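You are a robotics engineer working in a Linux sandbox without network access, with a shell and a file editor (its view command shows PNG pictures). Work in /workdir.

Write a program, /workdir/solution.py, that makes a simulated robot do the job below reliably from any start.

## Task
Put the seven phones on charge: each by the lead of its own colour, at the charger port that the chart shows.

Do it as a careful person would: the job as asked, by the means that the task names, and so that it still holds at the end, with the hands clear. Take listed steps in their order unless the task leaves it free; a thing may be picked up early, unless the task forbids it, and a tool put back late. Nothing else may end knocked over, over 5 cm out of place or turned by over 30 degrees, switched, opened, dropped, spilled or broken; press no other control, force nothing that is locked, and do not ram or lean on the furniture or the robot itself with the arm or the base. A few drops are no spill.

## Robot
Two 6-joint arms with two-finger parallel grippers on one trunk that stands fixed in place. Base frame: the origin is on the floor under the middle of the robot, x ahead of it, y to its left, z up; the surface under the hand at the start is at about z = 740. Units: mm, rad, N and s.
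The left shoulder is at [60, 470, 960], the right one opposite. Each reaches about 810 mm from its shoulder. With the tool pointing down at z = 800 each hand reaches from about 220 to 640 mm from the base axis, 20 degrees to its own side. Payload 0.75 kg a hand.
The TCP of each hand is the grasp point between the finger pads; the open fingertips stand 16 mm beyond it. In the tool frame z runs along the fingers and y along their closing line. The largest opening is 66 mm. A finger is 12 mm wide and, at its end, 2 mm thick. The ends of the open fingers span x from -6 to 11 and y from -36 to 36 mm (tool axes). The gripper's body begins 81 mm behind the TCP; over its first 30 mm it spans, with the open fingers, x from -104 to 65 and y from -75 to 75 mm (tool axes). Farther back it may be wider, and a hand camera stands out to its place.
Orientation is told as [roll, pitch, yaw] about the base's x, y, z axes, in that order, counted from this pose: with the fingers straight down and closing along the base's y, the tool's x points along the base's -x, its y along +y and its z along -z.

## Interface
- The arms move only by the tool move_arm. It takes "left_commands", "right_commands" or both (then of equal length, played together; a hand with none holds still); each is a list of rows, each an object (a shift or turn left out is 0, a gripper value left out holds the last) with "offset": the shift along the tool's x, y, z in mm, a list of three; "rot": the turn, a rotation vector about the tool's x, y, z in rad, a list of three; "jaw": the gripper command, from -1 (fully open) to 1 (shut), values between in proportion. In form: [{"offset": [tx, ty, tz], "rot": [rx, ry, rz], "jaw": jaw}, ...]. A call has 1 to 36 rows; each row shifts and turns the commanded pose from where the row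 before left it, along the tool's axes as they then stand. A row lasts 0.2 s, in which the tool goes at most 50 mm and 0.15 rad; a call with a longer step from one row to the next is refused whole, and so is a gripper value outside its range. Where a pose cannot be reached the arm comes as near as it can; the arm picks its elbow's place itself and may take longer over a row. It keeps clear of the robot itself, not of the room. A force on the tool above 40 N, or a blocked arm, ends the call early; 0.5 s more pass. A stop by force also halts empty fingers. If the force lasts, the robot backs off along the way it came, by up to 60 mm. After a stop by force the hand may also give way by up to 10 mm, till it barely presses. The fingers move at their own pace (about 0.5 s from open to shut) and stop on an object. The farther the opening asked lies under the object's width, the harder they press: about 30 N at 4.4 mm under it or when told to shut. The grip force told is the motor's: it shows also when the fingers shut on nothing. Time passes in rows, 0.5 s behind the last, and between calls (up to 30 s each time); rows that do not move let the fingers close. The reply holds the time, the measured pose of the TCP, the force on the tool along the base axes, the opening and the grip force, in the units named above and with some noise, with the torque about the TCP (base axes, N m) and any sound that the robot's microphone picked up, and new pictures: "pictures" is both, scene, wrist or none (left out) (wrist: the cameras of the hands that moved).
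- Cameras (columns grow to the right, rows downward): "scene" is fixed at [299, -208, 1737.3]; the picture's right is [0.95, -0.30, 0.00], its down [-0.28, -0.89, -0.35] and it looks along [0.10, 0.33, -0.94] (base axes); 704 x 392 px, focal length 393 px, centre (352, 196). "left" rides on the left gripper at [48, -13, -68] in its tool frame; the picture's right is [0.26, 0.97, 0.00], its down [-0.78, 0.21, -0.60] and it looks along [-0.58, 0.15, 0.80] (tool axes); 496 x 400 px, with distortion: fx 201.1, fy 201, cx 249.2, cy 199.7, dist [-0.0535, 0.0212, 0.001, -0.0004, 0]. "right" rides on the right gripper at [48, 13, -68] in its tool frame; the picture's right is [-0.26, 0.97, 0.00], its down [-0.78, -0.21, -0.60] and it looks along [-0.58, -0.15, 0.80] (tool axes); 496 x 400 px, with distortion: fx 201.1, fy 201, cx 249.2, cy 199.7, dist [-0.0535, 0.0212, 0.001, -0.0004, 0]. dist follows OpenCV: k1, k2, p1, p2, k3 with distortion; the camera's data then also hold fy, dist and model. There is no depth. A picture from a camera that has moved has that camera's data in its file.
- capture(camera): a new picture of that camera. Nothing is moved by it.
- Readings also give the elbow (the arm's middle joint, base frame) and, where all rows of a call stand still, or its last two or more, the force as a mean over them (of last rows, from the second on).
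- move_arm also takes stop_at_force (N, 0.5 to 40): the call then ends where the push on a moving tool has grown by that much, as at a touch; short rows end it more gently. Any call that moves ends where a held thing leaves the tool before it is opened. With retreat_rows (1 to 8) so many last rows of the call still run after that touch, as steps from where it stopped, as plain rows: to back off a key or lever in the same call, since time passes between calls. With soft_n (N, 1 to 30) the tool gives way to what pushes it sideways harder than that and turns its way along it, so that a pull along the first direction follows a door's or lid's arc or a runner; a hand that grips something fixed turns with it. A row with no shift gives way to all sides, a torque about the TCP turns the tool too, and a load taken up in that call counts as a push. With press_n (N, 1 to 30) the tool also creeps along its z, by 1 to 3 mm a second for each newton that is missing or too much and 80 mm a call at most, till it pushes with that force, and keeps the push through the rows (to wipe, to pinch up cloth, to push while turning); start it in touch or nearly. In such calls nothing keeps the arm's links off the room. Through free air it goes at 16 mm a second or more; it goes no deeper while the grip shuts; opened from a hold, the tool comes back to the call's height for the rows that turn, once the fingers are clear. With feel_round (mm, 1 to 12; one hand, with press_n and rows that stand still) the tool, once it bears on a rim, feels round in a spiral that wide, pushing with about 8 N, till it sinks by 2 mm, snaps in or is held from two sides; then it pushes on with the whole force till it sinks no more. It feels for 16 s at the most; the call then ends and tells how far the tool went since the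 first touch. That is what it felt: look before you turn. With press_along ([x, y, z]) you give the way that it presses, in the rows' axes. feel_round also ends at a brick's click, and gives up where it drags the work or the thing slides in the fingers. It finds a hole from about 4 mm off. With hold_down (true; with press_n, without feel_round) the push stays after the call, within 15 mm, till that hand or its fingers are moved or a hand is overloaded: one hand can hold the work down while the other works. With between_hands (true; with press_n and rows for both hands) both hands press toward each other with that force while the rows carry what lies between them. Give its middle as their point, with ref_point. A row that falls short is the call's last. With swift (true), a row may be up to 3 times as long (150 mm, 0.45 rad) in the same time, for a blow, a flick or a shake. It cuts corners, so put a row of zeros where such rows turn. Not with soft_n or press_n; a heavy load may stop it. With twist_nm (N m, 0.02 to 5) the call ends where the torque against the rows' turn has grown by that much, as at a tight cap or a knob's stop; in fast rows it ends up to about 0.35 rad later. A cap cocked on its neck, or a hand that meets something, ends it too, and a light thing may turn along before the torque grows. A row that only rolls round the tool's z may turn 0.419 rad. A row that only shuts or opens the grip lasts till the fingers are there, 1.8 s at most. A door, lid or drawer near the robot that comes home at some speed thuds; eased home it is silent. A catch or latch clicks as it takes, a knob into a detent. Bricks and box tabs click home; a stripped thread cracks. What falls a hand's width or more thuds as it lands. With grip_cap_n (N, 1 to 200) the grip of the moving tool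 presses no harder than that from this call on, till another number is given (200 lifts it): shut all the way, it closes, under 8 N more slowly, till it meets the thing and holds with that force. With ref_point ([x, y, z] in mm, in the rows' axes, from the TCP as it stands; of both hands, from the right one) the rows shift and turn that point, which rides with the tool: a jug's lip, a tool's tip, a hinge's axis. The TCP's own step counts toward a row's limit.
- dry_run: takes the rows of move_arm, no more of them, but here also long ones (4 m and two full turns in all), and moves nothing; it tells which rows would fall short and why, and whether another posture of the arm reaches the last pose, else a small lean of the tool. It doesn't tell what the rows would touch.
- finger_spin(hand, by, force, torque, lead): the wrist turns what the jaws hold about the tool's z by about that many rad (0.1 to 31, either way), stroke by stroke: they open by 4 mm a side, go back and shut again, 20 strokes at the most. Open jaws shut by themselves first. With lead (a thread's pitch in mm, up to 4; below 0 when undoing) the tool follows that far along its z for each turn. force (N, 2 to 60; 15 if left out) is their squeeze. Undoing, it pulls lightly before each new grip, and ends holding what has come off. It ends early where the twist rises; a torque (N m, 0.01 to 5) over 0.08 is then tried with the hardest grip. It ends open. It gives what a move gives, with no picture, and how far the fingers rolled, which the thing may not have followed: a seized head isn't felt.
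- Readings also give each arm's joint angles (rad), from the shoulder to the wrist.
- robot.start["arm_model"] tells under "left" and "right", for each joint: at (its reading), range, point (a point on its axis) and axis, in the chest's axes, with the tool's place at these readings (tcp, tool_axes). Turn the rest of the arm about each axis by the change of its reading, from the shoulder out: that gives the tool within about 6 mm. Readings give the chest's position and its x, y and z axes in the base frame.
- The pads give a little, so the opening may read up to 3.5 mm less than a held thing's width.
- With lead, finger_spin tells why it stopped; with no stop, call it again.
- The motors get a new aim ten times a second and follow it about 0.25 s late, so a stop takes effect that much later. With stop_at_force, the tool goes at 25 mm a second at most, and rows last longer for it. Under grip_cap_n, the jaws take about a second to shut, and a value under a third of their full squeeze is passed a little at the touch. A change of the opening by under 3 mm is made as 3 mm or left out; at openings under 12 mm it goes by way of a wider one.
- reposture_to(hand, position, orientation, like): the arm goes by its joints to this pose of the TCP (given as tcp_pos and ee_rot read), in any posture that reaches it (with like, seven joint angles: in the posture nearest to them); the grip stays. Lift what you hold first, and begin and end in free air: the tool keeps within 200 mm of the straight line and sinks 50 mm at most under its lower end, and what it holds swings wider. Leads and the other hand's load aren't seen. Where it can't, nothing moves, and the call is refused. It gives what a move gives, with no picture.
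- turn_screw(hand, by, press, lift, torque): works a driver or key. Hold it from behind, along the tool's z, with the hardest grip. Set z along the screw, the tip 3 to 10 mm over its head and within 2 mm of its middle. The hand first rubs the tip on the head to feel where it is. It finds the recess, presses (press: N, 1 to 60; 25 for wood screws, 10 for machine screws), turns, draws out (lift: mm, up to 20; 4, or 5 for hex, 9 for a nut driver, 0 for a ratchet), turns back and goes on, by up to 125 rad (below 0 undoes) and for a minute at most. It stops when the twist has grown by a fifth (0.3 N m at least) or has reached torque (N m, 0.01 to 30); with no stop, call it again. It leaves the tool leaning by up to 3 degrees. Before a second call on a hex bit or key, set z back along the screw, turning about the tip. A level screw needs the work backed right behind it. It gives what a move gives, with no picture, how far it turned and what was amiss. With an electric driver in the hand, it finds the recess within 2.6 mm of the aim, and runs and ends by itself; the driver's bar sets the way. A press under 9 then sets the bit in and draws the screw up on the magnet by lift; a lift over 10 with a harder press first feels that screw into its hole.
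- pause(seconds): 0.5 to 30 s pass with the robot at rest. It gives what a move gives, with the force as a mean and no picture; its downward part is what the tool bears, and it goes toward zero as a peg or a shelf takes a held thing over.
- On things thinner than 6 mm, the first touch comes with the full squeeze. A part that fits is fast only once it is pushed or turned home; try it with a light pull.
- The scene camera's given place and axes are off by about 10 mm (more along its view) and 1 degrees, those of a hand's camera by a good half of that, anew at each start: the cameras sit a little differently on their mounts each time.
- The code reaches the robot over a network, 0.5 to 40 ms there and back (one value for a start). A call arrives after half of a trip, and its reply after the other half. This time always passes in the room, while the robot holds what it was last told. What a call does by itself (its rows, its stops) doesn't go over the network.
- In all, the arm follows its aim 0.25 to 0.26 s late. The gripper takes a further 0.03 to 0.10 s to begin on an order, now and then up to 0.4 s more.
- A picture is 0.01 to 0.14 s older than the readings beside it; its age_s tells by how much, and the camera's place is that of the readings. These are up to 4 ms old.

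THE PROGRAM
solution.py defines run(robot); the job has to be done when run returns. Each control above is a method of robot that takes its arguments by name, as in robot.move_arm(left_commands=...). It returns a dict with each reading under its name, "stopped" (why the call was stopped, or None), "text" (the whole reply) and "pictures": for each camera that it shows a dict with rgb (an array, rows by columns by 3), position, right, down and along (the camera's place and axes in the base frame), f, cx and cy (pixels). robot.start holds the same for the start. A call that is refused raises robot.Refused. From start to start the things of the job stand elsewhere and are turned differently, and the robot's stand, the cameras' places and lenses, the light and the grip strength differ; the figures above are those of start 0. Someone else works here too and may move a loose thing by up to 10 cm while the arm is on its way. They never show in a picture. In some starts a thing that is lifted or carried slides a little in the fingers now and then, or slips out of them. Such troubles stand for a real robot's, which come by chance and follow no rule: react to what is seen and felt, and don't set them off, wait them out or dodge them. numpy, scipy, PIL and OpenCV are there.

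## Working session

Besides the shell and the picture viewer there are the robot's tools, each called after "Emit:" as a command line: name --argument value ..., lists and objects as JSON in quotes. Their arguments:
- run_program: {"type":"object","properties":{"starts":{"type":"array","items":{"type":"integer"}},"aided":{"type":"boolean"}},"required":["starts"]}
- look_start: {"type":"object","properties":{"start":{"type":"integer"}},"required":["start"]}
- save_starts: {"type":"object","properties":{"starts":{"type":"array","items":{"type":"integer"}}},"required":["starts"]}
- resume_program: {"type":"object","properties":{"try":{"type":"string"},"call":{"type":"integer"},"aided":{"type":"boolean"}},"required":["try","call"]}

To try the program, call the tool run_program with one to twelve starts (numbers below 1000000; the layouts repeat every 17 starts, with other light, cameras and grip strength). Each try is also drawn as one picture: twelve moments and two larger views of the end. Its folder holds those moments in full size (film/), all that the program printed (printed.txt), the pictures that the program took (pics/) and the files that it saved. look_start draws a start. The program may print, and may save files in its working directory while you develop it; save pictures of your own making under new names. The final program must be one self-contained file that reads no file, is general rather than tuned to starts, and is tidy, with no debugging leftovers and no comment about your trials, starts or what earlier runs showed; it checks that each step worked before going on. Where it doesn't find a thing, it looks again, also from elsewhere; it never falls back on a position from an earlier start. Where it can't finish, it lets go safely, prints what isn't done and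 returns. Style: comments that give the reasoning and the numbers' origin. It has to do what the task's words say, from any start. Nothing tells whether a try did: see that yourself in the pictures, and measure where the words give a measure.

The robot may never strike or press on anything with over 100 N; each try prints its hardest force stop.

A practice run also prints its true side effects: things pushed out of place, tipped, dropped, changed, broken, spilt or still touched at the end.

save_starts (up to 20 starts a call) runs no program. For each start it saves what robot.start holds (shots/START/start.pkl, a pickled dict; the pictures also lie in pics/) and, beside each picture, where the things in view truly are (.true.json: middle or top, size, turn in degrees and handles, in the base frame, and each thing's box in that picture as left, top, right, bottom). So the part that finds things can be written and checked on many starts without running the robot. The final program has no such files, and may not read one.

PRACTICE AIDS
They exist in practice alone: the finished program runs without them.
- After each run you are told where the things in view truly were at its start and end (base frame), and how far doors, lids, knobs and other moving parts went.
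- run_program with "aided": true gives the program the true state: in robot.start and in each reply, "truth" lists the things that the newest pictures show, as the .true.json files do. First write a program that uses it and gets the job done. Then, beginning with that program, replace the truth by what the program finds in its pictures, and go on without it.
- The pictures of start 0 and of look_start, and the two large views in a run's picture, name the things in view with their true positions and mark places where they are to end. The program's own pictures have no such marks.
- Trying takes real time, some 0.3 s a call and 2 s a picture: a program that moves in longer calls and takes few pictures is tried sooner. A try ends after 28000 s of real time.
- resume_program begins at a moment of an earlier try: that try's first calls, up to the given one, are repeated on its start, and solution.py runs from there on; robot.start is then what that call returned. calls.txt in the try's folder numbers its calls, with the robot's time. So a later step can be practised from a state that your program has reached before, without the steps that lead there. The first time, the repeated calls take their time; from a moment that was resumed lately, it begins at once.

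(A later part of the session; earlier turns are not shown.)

Emit:
run_program --starts '[4,13,2,15,5,1,23,127,137,9]' --aided true

```text
start 4: the program ran to its end; ended at 248 s after 108 calls; force stops 0; side effects: none; picture: runs/030_start4/film.png
truly, at the start (base frame, mm): red lead middle [314.0, 288.0, 744.0]; wide red plug middle [409.0, 346.0, 745.0], turned -72.0 degrees; narrow red plug middle [423.0, 297.0, 744.0], turned -71.0 degrees; white lead middle [276.0, 388.0, 742.0]; wide white plug middle [347.0, 472.0, 744.0], turned -53.0 degrees; narrow white plug middle [374.0, 434.0, 744.0], turned -53.0 degrees; green lead middle [391.0, 71.0, 743.0]; wide green plug middle [470.0, 147.0, 744.0], turned -59.0 degrees; narrow green plug middle [492.0, 107.0, 744.0], turned -60.0 degrees; yellow lead middle [369.0, 282.0, 742.0]; wide yellow plug middle [471.0, 241.0, 744.0], turned -123.0 degrees; narrow yellow plug middle [444.0, 203.0, 744.0], turned -124.0 degrees; blue lead middle [285.0, -118.0, 742.0]; wide blue plug middle [370.0, -48.0, 744.0], turned -62.0 degrees; narrow blue plug middle [389.0, -89.0, 744.0], turned -62.0 degrees; purple lead middle [362.0, 37.0, 743.0]
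truly, at the end (base frame, mm): red lead middle [295.0, 303.0, 742.0]; wide red plug middle [387.0, 347.0, 744.0], turned -80.0 degrees; narrow red plug middle [403.0, 329.0, 744.0], turned -68.0 degrees; white lead middle [276.0, 388.0, 742.0]; wide white plug middle [347.0, 472.0, 744.0], turned -53.0 degrees; narrow white plug middle [374.0, 434.0, 744.0], turned -53.0 degrees; green lead middle [339.0, 149.0, 744.0]; wide green plug middle [461.0, 126.0, 744.0], turned -109.0 degrees; narrow green plug middle [406.0, 84.0, 744.0], turned -111.0 degrees; yellow lead middle [357.0, 225.0, 742.0]; wide yellow plug middle [443.0, 284.0, 744.0], turned -81.0 degrees; narrow yellow plug middle [476.0, 217.0, 744.0], turned -82.0 degrees; blue lead middle [285.0, -118.0, 742.0]; wide blue plug middle [370.0, -48.0, 744.0], turned -62.0 degrees; narrow blue plug middle [389.0, -89.0, 744.0], turned -62.0 degrees; purple lead middle [363.0, 47.0, 742.0]

start 13: the program ran to its end; ended at 169 s after 68 calls; force stops 0; side effects: none; picture: runs/030_start13/film.png
truly, at the start (base frame, mm): red lead middle [375.0, 221.0, 742.0]; wide red plug middle [468.0, 280.0, 744.0], turned -70.0 degrees; narrow red plug middle [482.0, 236.0, 744.0], turned -70.0 degrees; white lead middle [438.0, 304.0, 742.0]; wide white plug middle [530.0, 364.0, 744.0], turned -68.0 degrees; narrow white plug middle [545.0, 320.0, 744.0], turned -68.0 degrees; green lead middle [381.0, 18.0, 742.0]; wide green plug middle [481.0, 56.0, 744.0], turned -84.0 degrees; narrow green plug middle [492.0, 11.0, 744.0], turned -81.0 degrees; yellow lead middle [308.0, 117.0, 742.0]; wide yellow plug middle [391.0, 189.0, 744.0], turned -61.0 degrees; narrow yellow plug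 middle [412.0, 148.0, 744.0], turned -61.0 degrees; blue lead middle [287.0, -60.0, 742.0]; wide blue plug middle [394.0, -69.0, 744.0], turned -107.0 degrees; narrow blue plug middle [383.0, -113.0, 744.0], turned -109.0 degrees; purple lead middle [285.0, 23.0, 744.0]
truly, at the end (base frame, mm): red lead middle [375.0, 221.0, 742.0]; white lead middle [438.0, 304.0, 742.0]; wide white plug middle [530.0, 364.0, 744.0], turned -68.0 degrees; narrow white plug middle [545.0, 320.0, 744.0], turned -68.0 degrees; green lead middle [380.0, 19.0, 742.0]; wide green plug middle [479.0, 56.0, 744.0], turned -84.0 degrees; narrow green plug middle [492.0, 11.0, 744.0], turned -82.0 degrees; yellow lead middle [308.0, 117.0, 742.0]; wide yellow plug middle [391.0, 189.0, 744.0], turned -61.0 degrees; narrow yellow plug middle [412.0, 148.0, 744.0], turned -61.0 degrees; blue lead middle [287.0, -60.0, 742.0]; wide blue plug middle [394.0, -69.0, 744.0], turned -107.0 degrees; narrow blue plug middle [383.0, -113.0, 744.0], turned -109.0 degrees; purple lead middle [282.0, 12.0, 744.0]; wide purple plug middle [393.0, 36.0, 745.0], turned -82.0 degrees; narrow purple plug middle [384.0, -22.0, 744.0], turned -102.0 degrees
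the left hand cannot reach [-70. -51. 256.].

start 2: the program ran to its end; ended at 206 s after 84 calls; force stops 0; side effects: none; picture: runs/030_start2/film.png
truly, at the start (base frame, mm): red lead middle [339.0, 298.0, 742.0]; wide red plug middle [449.0, 303.0, 744.0], turned -99.0 degrees; narrow red plug middle [440.0, 258.0, 744.0], turned -99.0 degrees; white lead middle [412.0, 377.0, 742.0]; wide white plug middle [485.0, 460.0, 744.0], turned -54.0 degrees; green lead middle [379.0, 160.0, 743.0]; wide green plug middle [488.0, 154.0, 744.0], turned -104.0 degrees; yellow lead middle [286.0, 169.0, 743.0]; wide yellow plug middle [395.0, 200.0, 744.0], turned -85.0 degrees; narrow yellow plug middle [390.0, 154.0, 744.0], turned -85.0 degrees; blue lead middle [305.0, -131.0, 742.0]; wide blue plug middle [401.0, -78.0, 744.0], turned -74.0 degrees; narrow blue plug middle [412.0, -123.0, 744.0], turned -74.0 degrees; purple lead middle [295.0, -28.0, 742.0]; wide purple plug middle [397.0, 12.0, 744.0], turned -81.0 degrees; narrow purple plug middle [402.0, -34.0, 744.0], turned -81.0 degrees
truly, at the end (base frame, mm): red lead middle [339.0, 298.0, 742.0]; wide red plug middle [449.0, 303.0, 744.0], turned -99.0 degrees; narrow red plug middle [440.0, 258.0, 744.0], turned -99.0 degrees; white lead middle [412.0, 377.0, 742.0]; green lead middle [379.0, 159.0, 742.0]; wide green plug middle [488.0, 155.0, 744.0], turned -104.0 degrees; narrow green plug middle [475.0, 111.0, 744.0], turned -103.0 degrees; yellow lead middle [316.0, 162.0, 743.0]; wide yellow plug middle [395.0, 243.0, 744.0], turned -59.0 degrees; narrow yellow plug middle [433.0, 155.0, 745.0], turned -82.0 degrees; blue lead middle [305.0, -131.0, 742.0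]; wide blue plug middle [401.0, -78.0, 744.0], turned -74.0 degrees; narrow blue plug middle [412.0, -123.0, 744.0], turned -74.0 degrees; purple lead middle [295.0, -28.0, 742.0]; wide purple plug middle [397.0, 12.0, 744.0], turned -81.0 degrees; narrow purple plug middle [402.0, -34.0, 744.0], turned -81.0 degrees

start 15: the program ran to its end; ended at 242 s after 100 calls; force stops 0; side effects: none; picture: runs/030_start15/film.png
truly, at the start (base frame, mm): red lead middle [384.0, 207.0, 742.0]; wide red plug middle [481.0, 257.0, 744.0], turned -75.0 degrees; narrow red plug middle [491.0, 212.0, 744.0], turned -75.0 degrees; white lead middle [396.0, 467.0, 742.0]; wide white plug middle [502.0, 434.0, 744.0], turned -120.0 degrees; narrow white plug middle [477.0, 395.0, 744.0], turned -120.0 degrees; green lead middle [384.0, 98.0, 744.0]; wide green plug middle [487.0, 132.0, 744.0], turned -85.0 degrees; narrow green plug middle [492.0, 87.0, 744.0], turned -86.0 degrees; yellow lead middle [301.0, 98.0, 744.0]; wide yellow plug middle [405.0, 138.0, 744.0], turned -83.0 degrees; narrow yellow plug middle [408.0, 91.0, 744.0], turned -79.0 degrees; blue lead middle [392.0, -180.0, 742.0]; wide blue plug middle [477.0, -134.0, 744.0], turned -54.0 degrees; narrow blue plug middle [503.0, -172.0, 744.0], turned -54.0 degrees; purple lead middle [364.0, 53.0, 743.0]
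truly, at the end (base frame, mm): red lead middle [384.0, 207.0, 742.0]; wide red plug middle [481.0, 257.0, 744.0], turned -75.0 degrees; narrow red plug middle [491.0, 212.0, 744.0], turned -75.0 degrees; white lead middle [396.0, 467.0, 742.0]; wide white plug middle [502.0, 434.0, 744.0], turned -120.0 degrees; narrow white plug middle [477.0, 395.0, 744.0], turned -120.0 degrees; green lead middle [381.0, 100.0, 745.0]; wide green plug middle [486.0, 130.0, 744.0], turned -81.0 degrees; narrow green plug middle [488.0, 85.0, 744.0], turned -91.0 degrees; yellow lead middle [337.0, 115.0, 753.0]; wide yellow plug middle [407.0, 178.0, 744.0], turned -68.0 degrees; narrow yellow plug middle [446.0, 105.0, 746.0], turned -109.0 degrees; blue lead middle [392.0, -180.0, 742.0]; wide blue plug middle [477.0, -134.0, 744.0], turned -54.0 degrees; narrow blue plug middle [503.0, -172.0, 744.0], turned -54.0 degrees; purple lead middle [259.0, 87.0, 759.0]
the left hand cannot reach [ -70. -103.  256.].

start 5: the program ran to its end; ended at 172 s after 71 calls; force stops 0; side effects: none; picture: runs/030_start5/film.png
truly, at the start (base frame, mm): red lead middle [407.0, 319.0, 744.0]; wide red plug middle [498.0, 376.0, 744.0], turned -103.0 degrees; narrow red plug middle [486.0, 332.0, 744.0], turned -103.0 degrees; white lead middle [320.0, 286.0, 742.0]; wide white plug middle [417.0, 340.0, 744.0], turned -73.0 degrees; narrow white plug middle [428.0, 295.0, 744.0], turned -73.0 degrees; green lead middle [277.0, 87.0, 742.0]; wide green plug middle [387.0, 96.0, 744.0], turned -97.0 degrees; narrow green plug middle [378.0, 51.0, 744.0], turned -97.0 degrees; yellow lead middle [279.0, 150.0, 742.0]; wide yellow plug middle [386.0, 176.0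, 744.0], turned -88.0 degrees; narrow yellow plug middle [385.0, 130.0, 744.0], turned -88.0 degrees; blue lead middle [376.0, -104.0, 742.0]; wide blue plug middle [481.0, -72.0, 744.0], turned -85.0 degrees; narrow blue plug middle [483.0, -118.0, 744.0], turned -85.0 degrees; purple lead middle [407.0, 50.0, 742.0]
truly, at the end (base frame, mm): red lead middle [406.0, 319.0, 743.0]; wide red plug middle [498.0, 375.0, 744.0], turned -102.0 degrees; narrow red plug middle [486.0, 332.0, 744.0], turned -103.0 degrees; white lead middle [356.0, 310.0, 744.0]; wide white plug middle [482.0, 280.0, 745.0], turned -111.0 degrees; narrow white plug middle [417.0, 246.0, 744.0], turned -107.0 degrees; green lead middle [277.0, 87.0, 742.0]; wide green plug middle [387.0, 96.0, 744.0], turned -97.0 degrees; narrow green plug middle [378.0, 51.0, 744.0], turned -97.0 degrees; yellow lead middle [279.0, 150.0, 742.0]; wide yellow plug middle [386.0, 176.0, 744.0], turned -88.0 degrees; narrow yellow plug middle [385.0, 130.0, 744.0], turned -88.0 degrees; blue lead middle [376.0, -104.0, 742.0]; wide blue plug middle [481.0, -72.0, 744.0], turned -85.0 degrees; narrow blue plug middle [483.0, -118.0, 744.0], turned -85.0 degrees; purple lead middle [407.0, 50.0, 742.0]

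start 1: the program ran to its end; ended at 236 s after 100 calls; force stops 0; side effects: ch green lead is still touched; picture: runs/030_start1/film.png
truly, at the start (base frame, mm): red lead middle [412.0, 334.0, 744.0]; wide red plug middle [520.0, 365.0, 744.0], turned -104.0 degrees; narrow red plug middle [506.0, 321.0, 744.0], turned -105.0 degrees; white lead middle [333.0, 344.0, 742.0]; wide white plug middle [427.0, 403.0, 744.0], turned -70.0 degrees; narrow white plug middle [440.0, 359.0, 744.0], turned -70.0 degrees; green lead middle [287.0, 57.0, 742.0]; wide green plug middle [388.0, 100.0, 744.0], turned -80.0 degrees; narrow green plug middle [395.0, 54.0, 744.0], turned -80.0 degrees; yellow lead middle [304.0, 218.0, 742.0]; wide yellow plug middle [412.0, 239.0, 744.0], turned -91.0 degrees; narrow yellow plug middle [409.0, 193.0, 744.0], turned -91.0 degrees; blue lead middle [276.0, -42.0, 742.0]; wide blue plug middle [379.0, -81.0, 744.0], turned -123.0 degrees; narrow blue plug middle [352.0, -118.0, 744.0], turned -123.0 degrees; purple lead middle [371.0, 59.0, 746.0]
truly, at the end (base frame, mm): red lead middle [412.0, 335.0, 742.0]; wide red plug middle [520.0, 365.0, 744.0], turned -104.0 degrees; narrow red plug middle [506.0, 321.0, 744.0], turned -105.0 degrees; white lead middle [355.0, 390.0, 742.0]; wide white plug middle [420.0, 453.0, 744.0], turned -70.0 degrees; narrow white plug middle [480.0, 410.0, 744.0], turned -78.0 degrees; green lead middle [190.0, 11.0, 819.0]; wide green plug middle [266.0, 41.0, 750.0], turned 117.0 degrees; narrow green plug middle [257.0, 11.0, 751.0], turned 80.0 degrees; yellow lead middle [304.0, 218.0, 742.0]; wide yellow plug middle [412.0, 239.0, 744.0], turned -91.0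 degrees; narrow yellow plug middle [409.0, 193.0, 744.0], turned -91.0 degrees; blue lead middle [276.0, -42.0, 742.0]; wide blue plug middle [379.0, -81.0, 744.0], turned -123.0 degrees; narrow blue plug middle [352.0, -118.0, 744.0], turned -123.0 degrees; purple lead middle [372.0, 56.0, 744.0]
the right hand cannot reach [-70. -16. 256.].

start 23: the program ran to its end; ended at 160 s after 56 calls; force stops 0; side effects: none; picture: runs/030_start23/film.png
truly, at the start (base frame, mm): red lead middle [377.0, 193.0, 743.0]; wide red plug middle [484.0, 220.0, 744.0], turned -88.0 degrees; narrow red plug middle [482.0, 174.0, 744.0], turned -88.0 degrees; white lead middle [364.0, 413.0, 742.0]; wide white plug middle [462.0, 466.0, 744.0], turned -74.0 degrees; narrow white plug middle [472.0, 421.0, 744.0], turned -74.0 degrees; green lead middle [326.0, 59.0, 742.0]; wide green plug middle [431.0, 93.0, 744.0], turned -84.0 degrees; narrow green plug middle [434.0, 47.0, 744.0], turned -84.0 degrees; yellow lead middle [302.0, 206.0, 743.0]; wide yellow plug middle [411.0, 198.0, 745.0], turned -107.0 degrees; narrow yellow plug middle [396.0, 151.0, 744.0], turned -112.0 degrees; blue lead middle [411.0, -187.0, 746.0]; wide blue plug middle [513.0, -151.0, 744.0], turned -82.0 degrees; narrow blue plug middle [517.0, -196.0, 744.0], turned -82.0 degrees; purple lead middle [320.0, -63.0, 742.0]
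truly, at the end (base frame, mm): red lead middle [377.0, 193.0, 743.0]; wide red plug middle [484.0, 220.0, 744.0], turned -88.0 degrees; narrow red plug middle [482.0, 174.0, 744.0], turned -88.0 degrees; white lead middle [364.0, 413.0, 742.0]; wide white plug middle [462.0, 466.0, 744.0], turned -74.0 degrees; narrow white plug middle [472.0, 421.0, 744.0], turned -74.0 degrees; green lead middle [326.0, 59.0, 742.0]; wide green plug middle [431.0, 93.0, 744.0], turned -84.0 degrees; narrow green plug middle [434.0, 47.0, 744.0], turned -84.0 degrees; yellow lead middle [302.0, 206.0, 743.0]; wide yellow plug middle [411.0, 198.0, 745.0], turned -107.0 degrees; narrow yellow plug middle [396.0, 151.0, 744.0], turned -112.0 degrees; blue lead middle [411.0, -187.0, 746.0]; wide blue plug middle [513.0, -151.0, 744.0], turned -82.0 degrees; narrow blue plug middle [517.0, -196.0, 744.0], turned -82.0 degrees; purple lead middle [320.0, -63.0, 742.0]
The narrow orange plug: the plug is not to be seen.

start 127: the program ran to its end; ended at 91 s after 34 calls; force stops 0; side effects: none; picture: runs/030_start127/film.png
truly, at the start (base frame, mm): red lead middle [250.0, 216.0, 742.0]; wide red plug middle [326.0, 295.0, 744.0], turned -56.0 degrees; narrow red plug middle [350.0, 256.0, 744.0], turned -56.0 degrees; white lead middle [345.0, 347.0, 742.0]; wide white plug middle [452.0, 372.0, 744.0], turned -89.0 degrees; narrow white plug middle [451.0, 326.0, 744.0], turned -89.0 degrees; green lead middle [278.0, 82.0, 742.0]; wide green plug middle [380.0, 123.0, 744.0], turned -80.0 degrees; narrow green plug middle [385.0, 78.0, 744.0], turned -80.0 degrees; yellow lead middle [356.0, 119.0, 743.0]; wide yellow plug middle [463.0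, 148.0, 744.0], turned -88.0 degrees; narrow yellow plug middle [463.0, 102.0, 744.0], turned -88.0 degrees; blue lead middle [284.0, -134.0, 742.0]; wide blue plug middle [382.0, -85.0, 744.0], turned -76.0 degrees; narrow blue plug middle [391.0, -130.0, 744.0], turned -76.0 degrees; purple lead middle [288.0, -60.0, 742.0]
truly, at the end (base frame, mm): red lead middle [250.0, 216.0, 742.0]; wide red plug middle [326.0, 295.0, 744.0], turned -56.0 degrees; narrow red plug middle [350.0, 256.0, 744.0], turned -56.0 degrees; white lead middle [345.0, 347.0, 742.0]; wide white plug middle [452.0, 372.0, 744.0], turned -89.0 degrees; narrow white plug middle [451.0, 326.0, 744.0], turned -89.0 degrees; green lead middle [278.0, 82.0, 742.0]; wide green plug middle [380.0, 123.0, 744.0], turned -80.0 degrees; narrow green plug middle [385.0, 78.0, 744.0], turned -80.0 degrees; yellow lead middle [356.0, 119.0, 743.0]; wide yellow plug middle [463.0, 148.0, 744.0], turned -88.0 degrees; narrow yellow plug middle [463.0, 102.0, 744.0], turned -88.0 degrees; blue lead middle [284.0, -134.0, 742.0]; wide blue plug middle [382.0, -85.0, 744.0], turned -76.0 degrees; purple lead middle [288.0, -60.0, 742.0]; wide purple plug middle [369.0, 15.0, 744.0], turned -59.0 degrees

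start 137: the program ran to its end; ended at 256 s after 108 calls; force stops 0; side effects: ch green lead is still touched; picture: runs/030_start137/film.png
truly, at the start (base frame, mm): red lead middle [412.0, 334.0, 744.0]; wide red plug middle [520.0, 365.0, 744.0], turned -104.0 degrees; narrow red plug middle [506.0, 321.0, 744.0], turned -105.0 degrees; white lead middle [333.0, 344.0, 742.0]; wide white plug middle [427.0, 403.0, 744.0], turned -70.0 degrees; narrow white plug middle [440.0, 359.0, 744.0], turned -70.0 degrees; green lead middle [287.0, 57.0, 742.0]; wide green plug middle [388.0, 100.0, 744.0], turned -80.0 degrees; narrow green plug middle [395.0, 54.0, 744.0], turned -80.0 degrees; yellow lead middle [304.0, 218.0, 742.0]; wide yellow plug middle [412.0, 239.0, 744.0], turned -91.0 degrees; narrow yellow plug middle [409.0, 193.0, 744.0], turned -91.0 degrees; blue lead middle [276.0, -42.0, 742.0]; wide blue plug middle [379.0, -81.0, 744.0], turned -123.0 degrees; narrow blue plug middle [352.0, -118.0, 744.0], turned -123.0 degrees; purple lead middle [371.0, 59.0, 746.0]
truly, at the end (base frame, mm): red lead middle [413.0, 327.0, 742.0]; wide red plug middle [520.0, 364.0, 744.0], turned -100.0 degrees; narrow red plug middle [508.0, 320.0, 744.0], turned -98.0 degrees; white lead middle [340.0, 374.0, 756.0]; wide white plug middle [453.0, 365.0, 748.0], turned -109.0 degrees; narrow white plug middle [424.0, 325.0, 747.0], turned -108.0 degrees; green lead middle [188.0, 34.0, 821.0]; wide green plug middle [261.0, 37.0, 750.0], turned 109.0 degrees; narrow green plug middle [254.0, 8.0, 751.0], turned 58.0 degrees; yellow lead middle [304.0, 218.0, 742.0]; wide yellow plug middle [412.0, 239.0, 744.0], turned -91.0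 degrees; narrow yellow plug middle [409.0, 193.0, 744.0], turned -91.0 degrees; blue lead middle [274.0, -45.0, 742.0]; wide blue plug middle [379.0, -81.0, 744.0], turned -123.0 degrees; narrow blue plug middle [352.0, -118.0, 744.0], turned -123.0 degrees; purple lead middle [371.0, 56.0, 744.0]
the right hand cannot reach [-70. -16. 256.].

start 9: the program ran to its end; ended at 126 s after 44 calls; force stops 0; side effects: none; picture: runs/030_start9/film.png
truly, at the start (base frame, mm): red lead middle [283.0, 311.0, 742.0]; wide red plug middle [389.0, 282.0, 744.0], turned -117.0 degrees; narrow red plug middle [366.0, 242.0, 744.0], turned -117.0 degrees; white lead middle [397.0, 444.0, 742.0]; wide white plug middle [505.0, 420.0, 744.0], turned -114.0 degrees; narrow white plug middle [484.0, 379.0, 744.0], turned -114.0 degrees; green lead middle [298.0, 120.0, 743.0]; wide green plug middle [407.0, 99.0, 744.0], turned -113.0 degrees; narrow green plug middle [387.0, 58.0, 744.0], turned -113.0 degrees; yellow lead middle [340.0, 195.0, 742.0]; wide yellow plug middle [450.0, 206.0, 744.0], turned -97.0 degrees; narrow yellow plug middle [442.0, 160.0, 744.0], turned -97.0 degrees; blue lead middle [382.0, -2.0, 742.0]; wide blue plug middle [483.0, -45.0, 744.0], turned -125.0 degrees; narrow blue plug middle [455.0, -81.0, 744.0], turned -125.0 degrees; purple lead middle [367.0, 114.0, 742.0]
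truly, at the end (base frame, mm): red lead middle [283.0, 311.0, 742.0]; wide red plug middle [389.0, 282.0, 744.0], turned -117.0 degrees; narrow red plug middle [366.0, 242.0, 744.0], turned -117.0 degrees; white lead middle [397.0, 444.0, 742.0]; wide white plug middle [505.0, 420.0, 744.0], turned -114.0 degrees; narrow white plug middle [484.0, 379.0, 744.0], turned -114.0 degrees; green lead middle [298.0, 120.0, 743.0]; wide green plug middle [407.0, 99.0, 744.0], turned -113.0 degrees; narrow green plug middle [387.0, 58.0, 744.0], turned -113.0 degrees; yellow lead middle [340.0, 195.0, 742.0]; wide yellow plug middle [450.0, 206.0, 744.0], turned -97.0 degrees; narrow yellow plug middle [442.0, 160.0, 744.0], turned -97.0 degrees; blue lead middle [382.0, -2.0, 742.0]; wide blue plug middle [483.0, -45.0, 744.0], turned -125.0 degrees; narrow blue plug middle [455.0, -81.0, 744.0], turned -125.0 degrees; purple lead middle [367.0, 114.0, 742.0]
```

```bash
cd /workdir; for r in runs/030_start*; do echo "== $r"; grep -E "^#[0-9]+ (lead.*\[\(|relay|BUG|TROUBLE|  shut)|Error" $r/notes.txt | cut -c1-190 | sed "s/np.int64//g"; done; python3 - <<'E'
import cv2,numpy as np,glob
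ims=[]
for s in (4,2,15,5,1,137,13):
    for f in sorted(glob.glob(f'/workdir/runs/030_start{s}/over/*.png')):
        im=cv2.imread(f);im=cv2.resize(im,None,fx=.47,fy=.47,interpolation=cv2.INTER_AREA);cv2.putText(im,str(s),(3,50),0,.7,(255,255,255),2);ims.append(im)
while len(ims)%4: ims.append(ims[0]*0)
cv2.imwrite('/workdir/v/a.png',np.vstack([np.hstack(ims[i:i+4]) for i in range(0,len(ims),4)]))
E
```

```text
== runs/030_start1
#32 lead white narrow 34 [(10, 'red'), (11, 'red'), (22, 'red'), (23, 'red')]
#33 lead green wide 31 [(0, 'purple'), (1, 'purple'), (2, 'purple'), (3, 'purple'), (4, 'purple'), (5, 'purple'), (6, 'purple')]
#33 lead green narrow 30 [(19, 'purple'), (20, 'purple')]
#39 lead green wide 29 [(2, 'purple')]
#39 lead green narrow 34 [(19, 'purple')]
#41 relay green 1.57 narrow 30 [-250.61  -66.89    2.  ] 13.44 1.00 -90.00 -11.45 right
#49   shut 2.20 32.00 [ 0.8  -0.86  0.72  0.53 -0.54 -0.19]
#57 TROUBLE the right hand cannot reach [-70. -16. 256.]
#71 lead white narrow 35 [(10, 'red'), (11, 'red'), (22, 'red'), (23, 'red')]
#72 relay white 0.77 wide 32 [-224.04  260.02    2.  ] 24.08 1.00 90.00 294.23 left
#79   shut 1.30 32.30 [-0.62 -0.91  0.66 -0.61 -0.65 -0.08]
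== runs/030_start127
#34 BUG Traceback (most recent call last):
== runs/030_start13
#43 lead green wide 34 [(31, 'purple'), (32, 'purple')]
#43 lead green narrow 34 [(30, 'purple'), (31, 'purple')]
#49 lead green narrow 38 [(30, 'purple'), (31, 'purple'), (32, 'purple')]
#51 relay green 8.81 wide 28 [-158.53  -51.65    2.  ] 19.62 1.00 90.00 -55.12 left
#58   shut 0.00 18.80 [ 0.69 -0.79  2.91 -0.51 -0.53 -0.23]
#66 TROUBLE the left hand cannot reach [-70. -51. 256.]
== runs/030_start137
#40 lead white narrow 34 [(11, 'red'), (12, 'red'), (22, 'red'), (23, 'red')]
#41 lead green wide 31 [(1, 'purple'), (2, 'purple'), (3, 'purple'), (4, 'purple'), (5, 'purple'), (6, 'purple')]
#41 lead green narrow 31 [(19, 'purple')]
#47 lead green wide 30 [(1, 'purple'), (2, 'purple'), (4, 'purple')]
#47 lead green narrow 34 [(19, 'purple')]
#49 relay green 1.55 narrow 30 [-251.91  -65.2     2.  ] 14.19 1.00 -90.00 -11.45 right
#57   shut 1.90 29.70 [ 0.55 -0.69  0.72  0.5  -0.61 -0.05]
#65 TROUBLE the right hand cannot reach [-70. -16. 256.]
#79 lead white narrow 36 [(11, 'red'), (12, 'red'), (22, 'red'), (23, 'red')]
#80 relay white 0.67 narrow 32 [-208.83  212.9     2.  ] 9.71 1.00 -90.00 293.32 left
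#87   shut 1.50 29.80 [-0.5   2.23  1.18 -0.53 -0.3  -0.02]
== runs/030_start15
#34 lead yellow narrow 33 [(19, 'green')]
#38 lead purple wide 51 [(23, 'green'), (24, 'green'), (27, 'yellow')]
#42 lead purple wide 51 [(23, 'green'), (24, 'green'), (27, 'yellow')]
#43 relay purple 1.64 narrow 30 [-187.92  -37.47    2.  ] -28.22 1.00 -90.00 -98.65 left
#50   shut 2.60 33.00 [ 1.05  0.61  2.07 -0.29 -0.78 -0.18]
#58 TROUBLE the left hand cannot reach [ -70. -103.  256.]
#71 lead yellow narrow 32 [(8, 'green'), (9, 'green'), (10, 'green'), (13, 'green'), (14, 'green'), (28, 'purple'), (29, 'purple')]
#72 relay yellow 1.48 wide 30 [-245.35   27.21    2.  ] 10.79 1.00 90.00 18.22 left
#79   shut 1.50 33.40 [ 0.63  0.47  0.63 -0.18 -0.65  0.33]
== runs/030_start2
#49 lead yellow wide 32 [(12, 'green'), (13, 'green'), (16, 'green'), (17, 'green')]
#55 lead yellow wide 33 [(12, 'green'), (13, 'green'), (16, 'green'), (17, 'green')]
#56 relay yellow 2.23 wide 28 [-245.85  100.93    2.  ] 7.34 1.00 90.00 87.70 left
#63   shut 1.50 33.20 [-0.1   0.89  0.63 -0.09 -0.7   0.27]
== runs/030_start23
#42 TROUBLE the plug is not to be seen
#50 lead red wide 35 [(26, 'orange'), (27, 'yellow'), (28, 'yellow'), (29, 'yellow'), (30, 'orange')]
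#50 lead red narrow 32 [(26, 'orange'), (26, 'yellow'), (27, 'yellow'), (28, 'orange'), (28, 'yellow')]
#53 lead yellow narrow 32 [(20, 'red')]
#56 BUG Traceback (most recent call last):
KeyError: End(colour='orange', plug=Plug(name='narrow', length=25.5, width=12.7, height=8.0, tongue=6.5, tip_width=8.3, tip_height=0.7))
== runs/030_start4
#32 lead green narrow 37 [(21, 'purple'), (22, 'purple')]
#33 lead yellow wide 51 [(18, 'red'), (32, 'red'), (41, 'red'), (42, 'red')]
#33 lead yellow narrow 51 [(26, 'red'), (38, 'red'), (49, 'red')]
#36 lead purple wide 34 [(28, 'green'), (29, 'green')]
#39 lead yellow wide 51 [(18, 'red'), (32, 'red'), (42, 'red')]
#39 lead yellow narrow 51 [(26, 'red'), (38, 'red'), (49, 'red')]
#40 relay yellow 1.10 narrow 44 [-189.22  192.83    2.  ] 16.44 -1.00 90.00 76.94 left
#47   shut 2.30 30.10 [ 0.14  0.33  0.17 -0.23 -1.06 -0.22]
#79 lead green narrow 37 [(20, 'purple'), (21, 'purple')]
#80 relay green 2.08 narrow 28 [-125.8  -104.46    2.  ] 39.05 1.00 -90.00 -7.75 left
#87   shut 2.10 29.50 [ 0.16  0.93  0.1   0.23 -0.59  0.31]
== runs/030_start5
#32 lead white narrow 51 [(8, 'red'), (9, 'red'), (17, 'red')]
#42 lead white narrow 35 [(8, 'red'), (9, 'red'), (17, 'red')]
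#43 relay white 1.25 narrow 32 [-224.36  157.61    2.  ] 10.02 1.00 -90.00 230.35 left
#50   shut 1.80 32.70 [-1.12  2.77  1.   -0.06 -0.06  0.12]
== runs/030_start9
```

View /workdir/v/a.png

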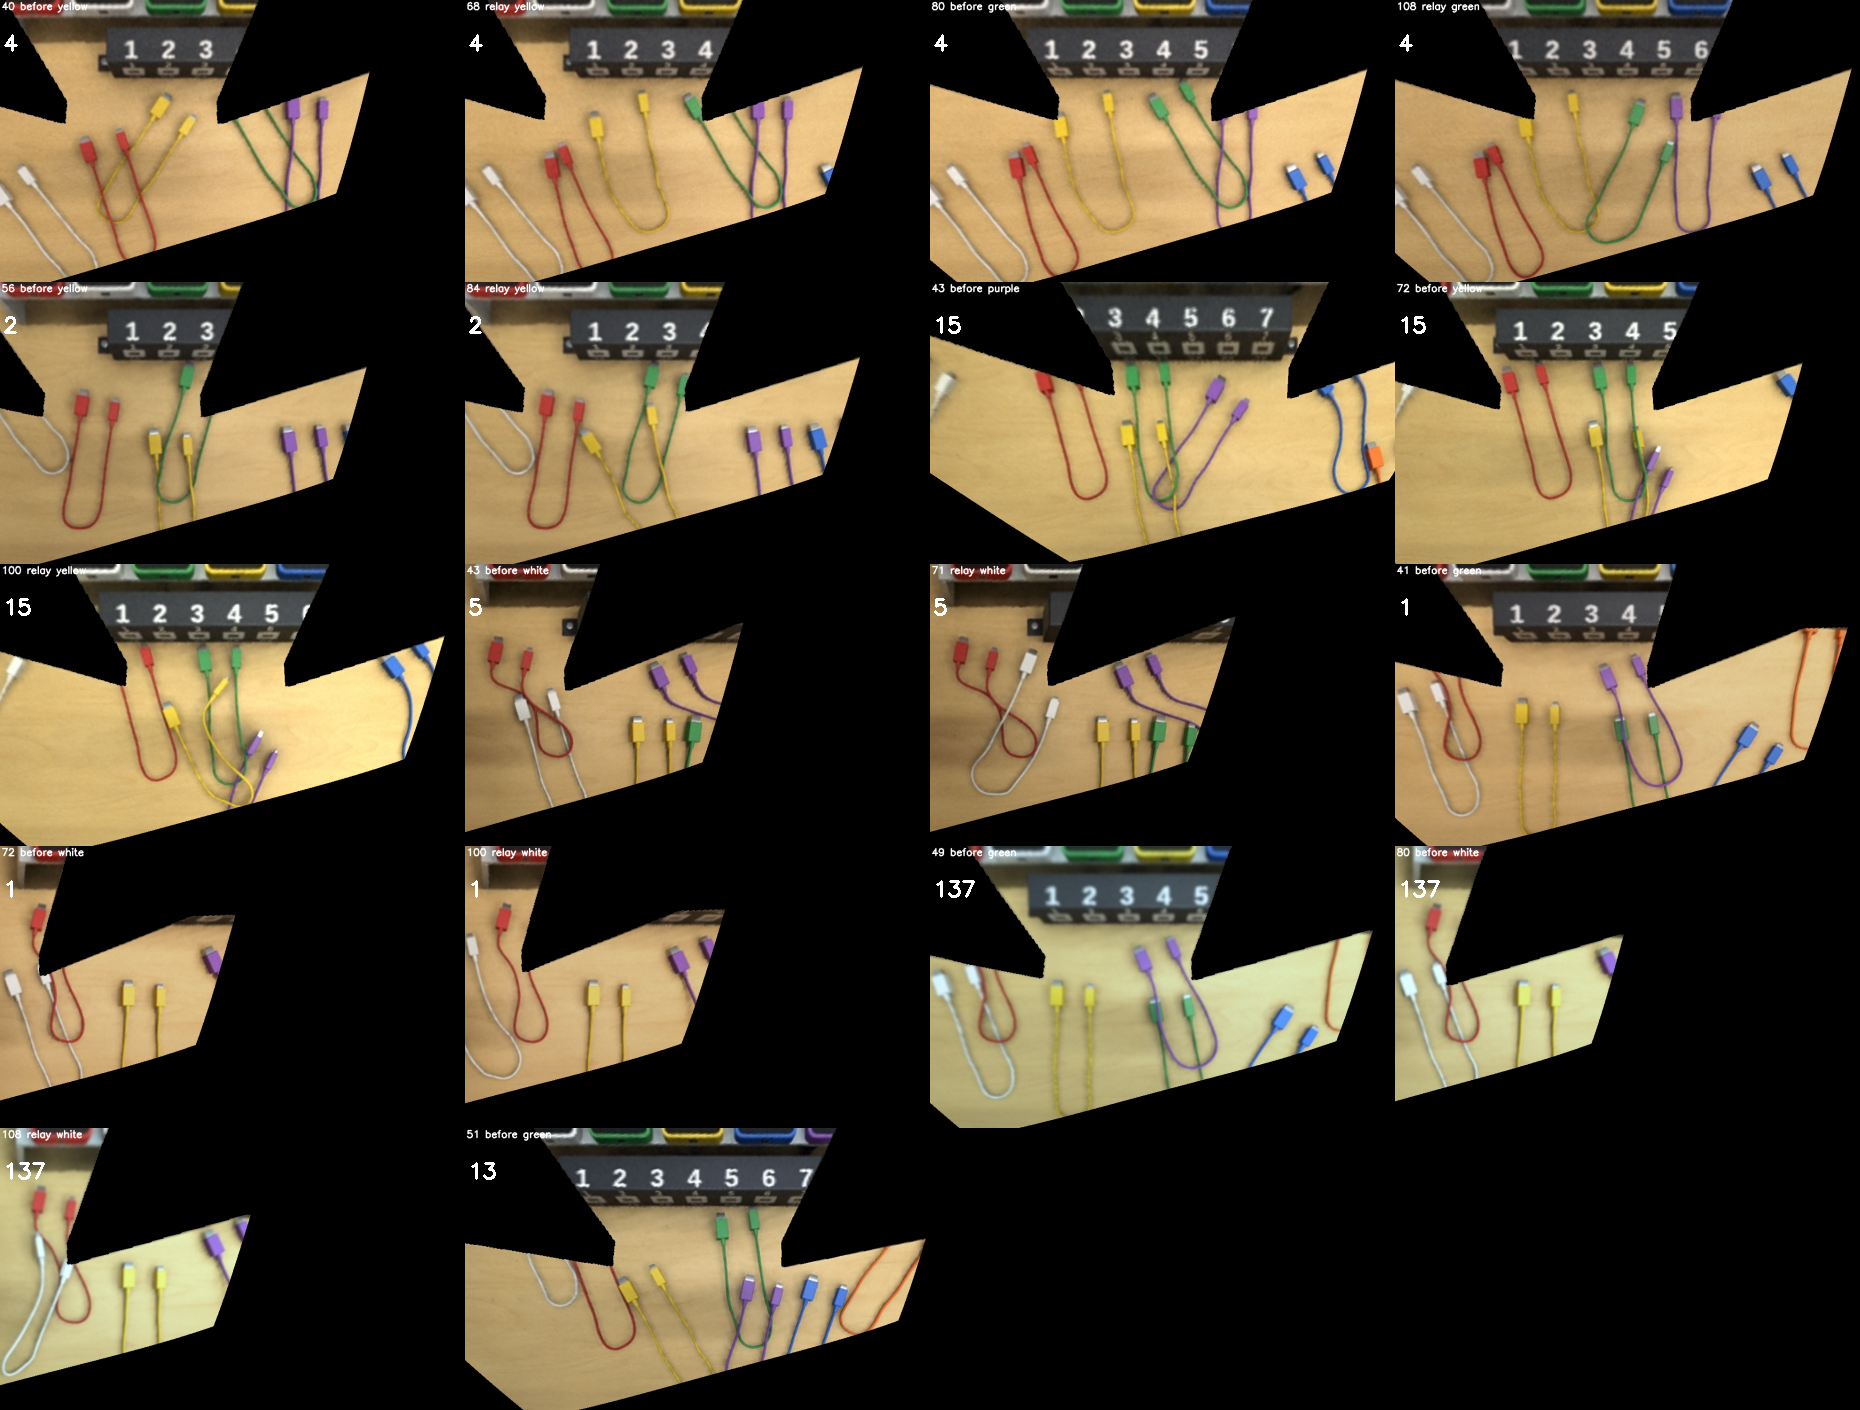

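```bash
cd /workdir; ls; wc -l src/*.py; cat dev/mk.sh; cat dev/final.sh; cat dev/e28.py
```

```text
dev
old
pics
runs
shots
solution.py
src
start0
v
   208 src/a_geom.py
   165 src/b_station.py
    52 src/c_hand.py
   253 src/c_plugs.py
    49 src/c_tags.py
   290 src/d_arm.py
   200 src/e_hold.py
   707 src/f_job.py
    22 src/g_run.py
  1946 total
#!/bin/bash
# dev build: dev/mk.sh 'RESUME="..."' 'OVERVIEW=True'
cd /workdir; cat src/[a-y]_*.py dev/devbase.py > solution.py; for l in "$@"; do echo "$l" >> solution.py; done; python -c "import ast;ast.parse(open('solution.py').read())"
#!/bin/bash
cd /workdir; cat src/[a-y]_*.py | grep -v '#dev$' | sed 's/#final //' > solution.py; python -c "import ast;ast.parse(open('solution.py').read())"


def covers(picture, camera, colour, way, others):
    """(step of the way, colour) wherever one of the other leads lies on this one."""
    fine = np.linspace(way[:-1], way[1:], 5, endpoint=False, axis=1).reshape(-1, 3)
    across = np.cross(Z, unit(np.gradient(fine, axis=0)))
    uv = picture.pixels(camera.inv()(fine + np.array([0, -1, 1])[:, None, None] * across))
    gone = (sample(likeness(picture, colour), uv).max(0) < 0) & picture.inside(uv[0]) & (sample(picture.fingers, uv[0]) == 0)
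    found = []
    for other in others:
        hit = gone & (sample(lead_likeness(picture, other), uv[0]) > 0.2)
        found += [(k, other) for k in np.unique(np.flatnonzero(hit) // 5)]
    return sorted(found)


def trace_lead(self, colour):
    lying = TABLE[self.leads[colour] > 0.5]
    ends = ends_of(colour)
    mid = np.mean([self.seen[e](-110 * X) for e in ends], 0) * [1, 1, 0]
    arm, picture = self.overlook(np.maximum(mid, [-200, -400, 0]), 200)
    out = {}
    for end in ends:
        pose = self.seen[end]
        body = pose(-np.arange(2, end.plug.length + SLEEVE - 3, 5)[:, None] * X)
        way = np.r_[body, trace_cord(picture, arm.camera, colour, pose(-(end.plug.length + SLEEVE) * X), pose.heading + np.arange(160, 201, 10) * DEG)[:44]]
        out[end] = way, covers(picture, arm.camera, colour, way, [c for c in COLOURS if c != colour])
        note('lead', colour, end.plug.name, len(way), [(int(k), c) for k, c in out[end][1]])
    return out


def scene(job, label):
    r = job.arms[0].robot.capture(camera='scene')
    os.makedirs('sc', exist_ok=True);im = r['pictures']['scene']['rgb'][:, :, ::-1].copy()
    cv2.putText(im, label, (3, 20), 0, .7, (255, 255, 255), 2);cv2.imwrite('sc/%04d.png' % CALL[0], im)


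def relay(self, colour, traced_):
    options = []
    for end, (way, under_) in traced_.items():
        foreign = self.foreign(end, self.seen[end], way[7:])
        last = max([k for k, _ in under_], default=0)
        for k in range(28, len(way) - 2, 2):
            along = way[k - 2] - way[k + 2]
            start = Pose(turn(np.arctan(along[1] / (along[0] or 1e-9)) * Z), way[k])
            near = min([np.linalg.norm(w[j] - way[k]) for w, u in traced_.values() for j, _ in u], default=99)
            for ease, drawback, grip in self.grips(BARE, start, foreign):
                if abs(grip.lean) < 0.01:
                    options.append((drawback - min(ease, 8) / 2 + abs(k - 46) / 3 + max(35 - near, 0) / 3, end, k, start, np.sign(along @ start.R[:, 0]), grip))
    cost, end, k, start, sense, grip = min(options, key=lambda o: o[0])
    arm = grip.arm
    other, = set(ends_of(colour)) - {end}
    side = np.sign(self.seen[end].p[1] - self.seen[other].p[1])
    heading = side * sense * 90 * DEG
    y = np.mean([self.seen[e].p[1] for e in ends_of(colour)])
    note('relay', colour, cost, end.plug.name, k, start.p, start.heading / DEG, sense, heading / DEG, y, arm.side)
    self.use(arm).travel(hand_at(BARE, start, grip).shifted(ROAM_Z * Z), opening=BARE.width + 2 * GAP)
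    arm.go(hand_at(BARE, start, grip).shifted(16 * Z))
    arm.descend(hand_at(BARE, start, grip))
    self.shut(End(colour, BARE), start, grip)
    for h in (60, 60, 60, 60):
        arm.nudge(h * Z, pace=12)
        if h == 60: scene(self, colour + ' up')
    def at(x, z): return hand_at(BARE, Pose(turn(heading * Z), [x, y, 2]), grip).shifted(z * Z)
    arm.travel(at(-70, 240));scene(self, 'front')
    arm.go(at(-75, 200), pace=8);scene(self, 'touch')
    arm.go(at(-135, 120), pace=8);scene(self, 'mid')
    arm.go(at(-200, 50), pace=8)
    arm.go(at(-225, 5), pace=8);scene(self, 'down')
    self.let_go()
    global OVERVIEW
    OVERVIEW = True
    overview(self, y, 'relay ' + colour)


def run(robot):
    global OVERVIEW
    OVERVIEW = True
    robot = Spy(robot)
    job = Job(robot)
    try:
        job.prepare()
        job.survey()
        save_job(job)
        T = {c: trace_lead(job, c) for c in COLOURS}
        done = 0
        for c in sorted(COLOURS, key=lambda c: -sum(len(u) for _, u in T[c].values())):
            if done < 2 and any(u for _, u in T[c].values()):
                if done:
                    job.survey()
                t = trace_lead(job, c)
                overview(job, job.seen[End(c, WIDE)].p[1], 'before ' + c)
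                job.attempt(lambda: relay(job, c, t));done += 1
    except Exception:
        note('BUG', __import__('traceback').format_exc())
    finally: dump(robot.start)
```

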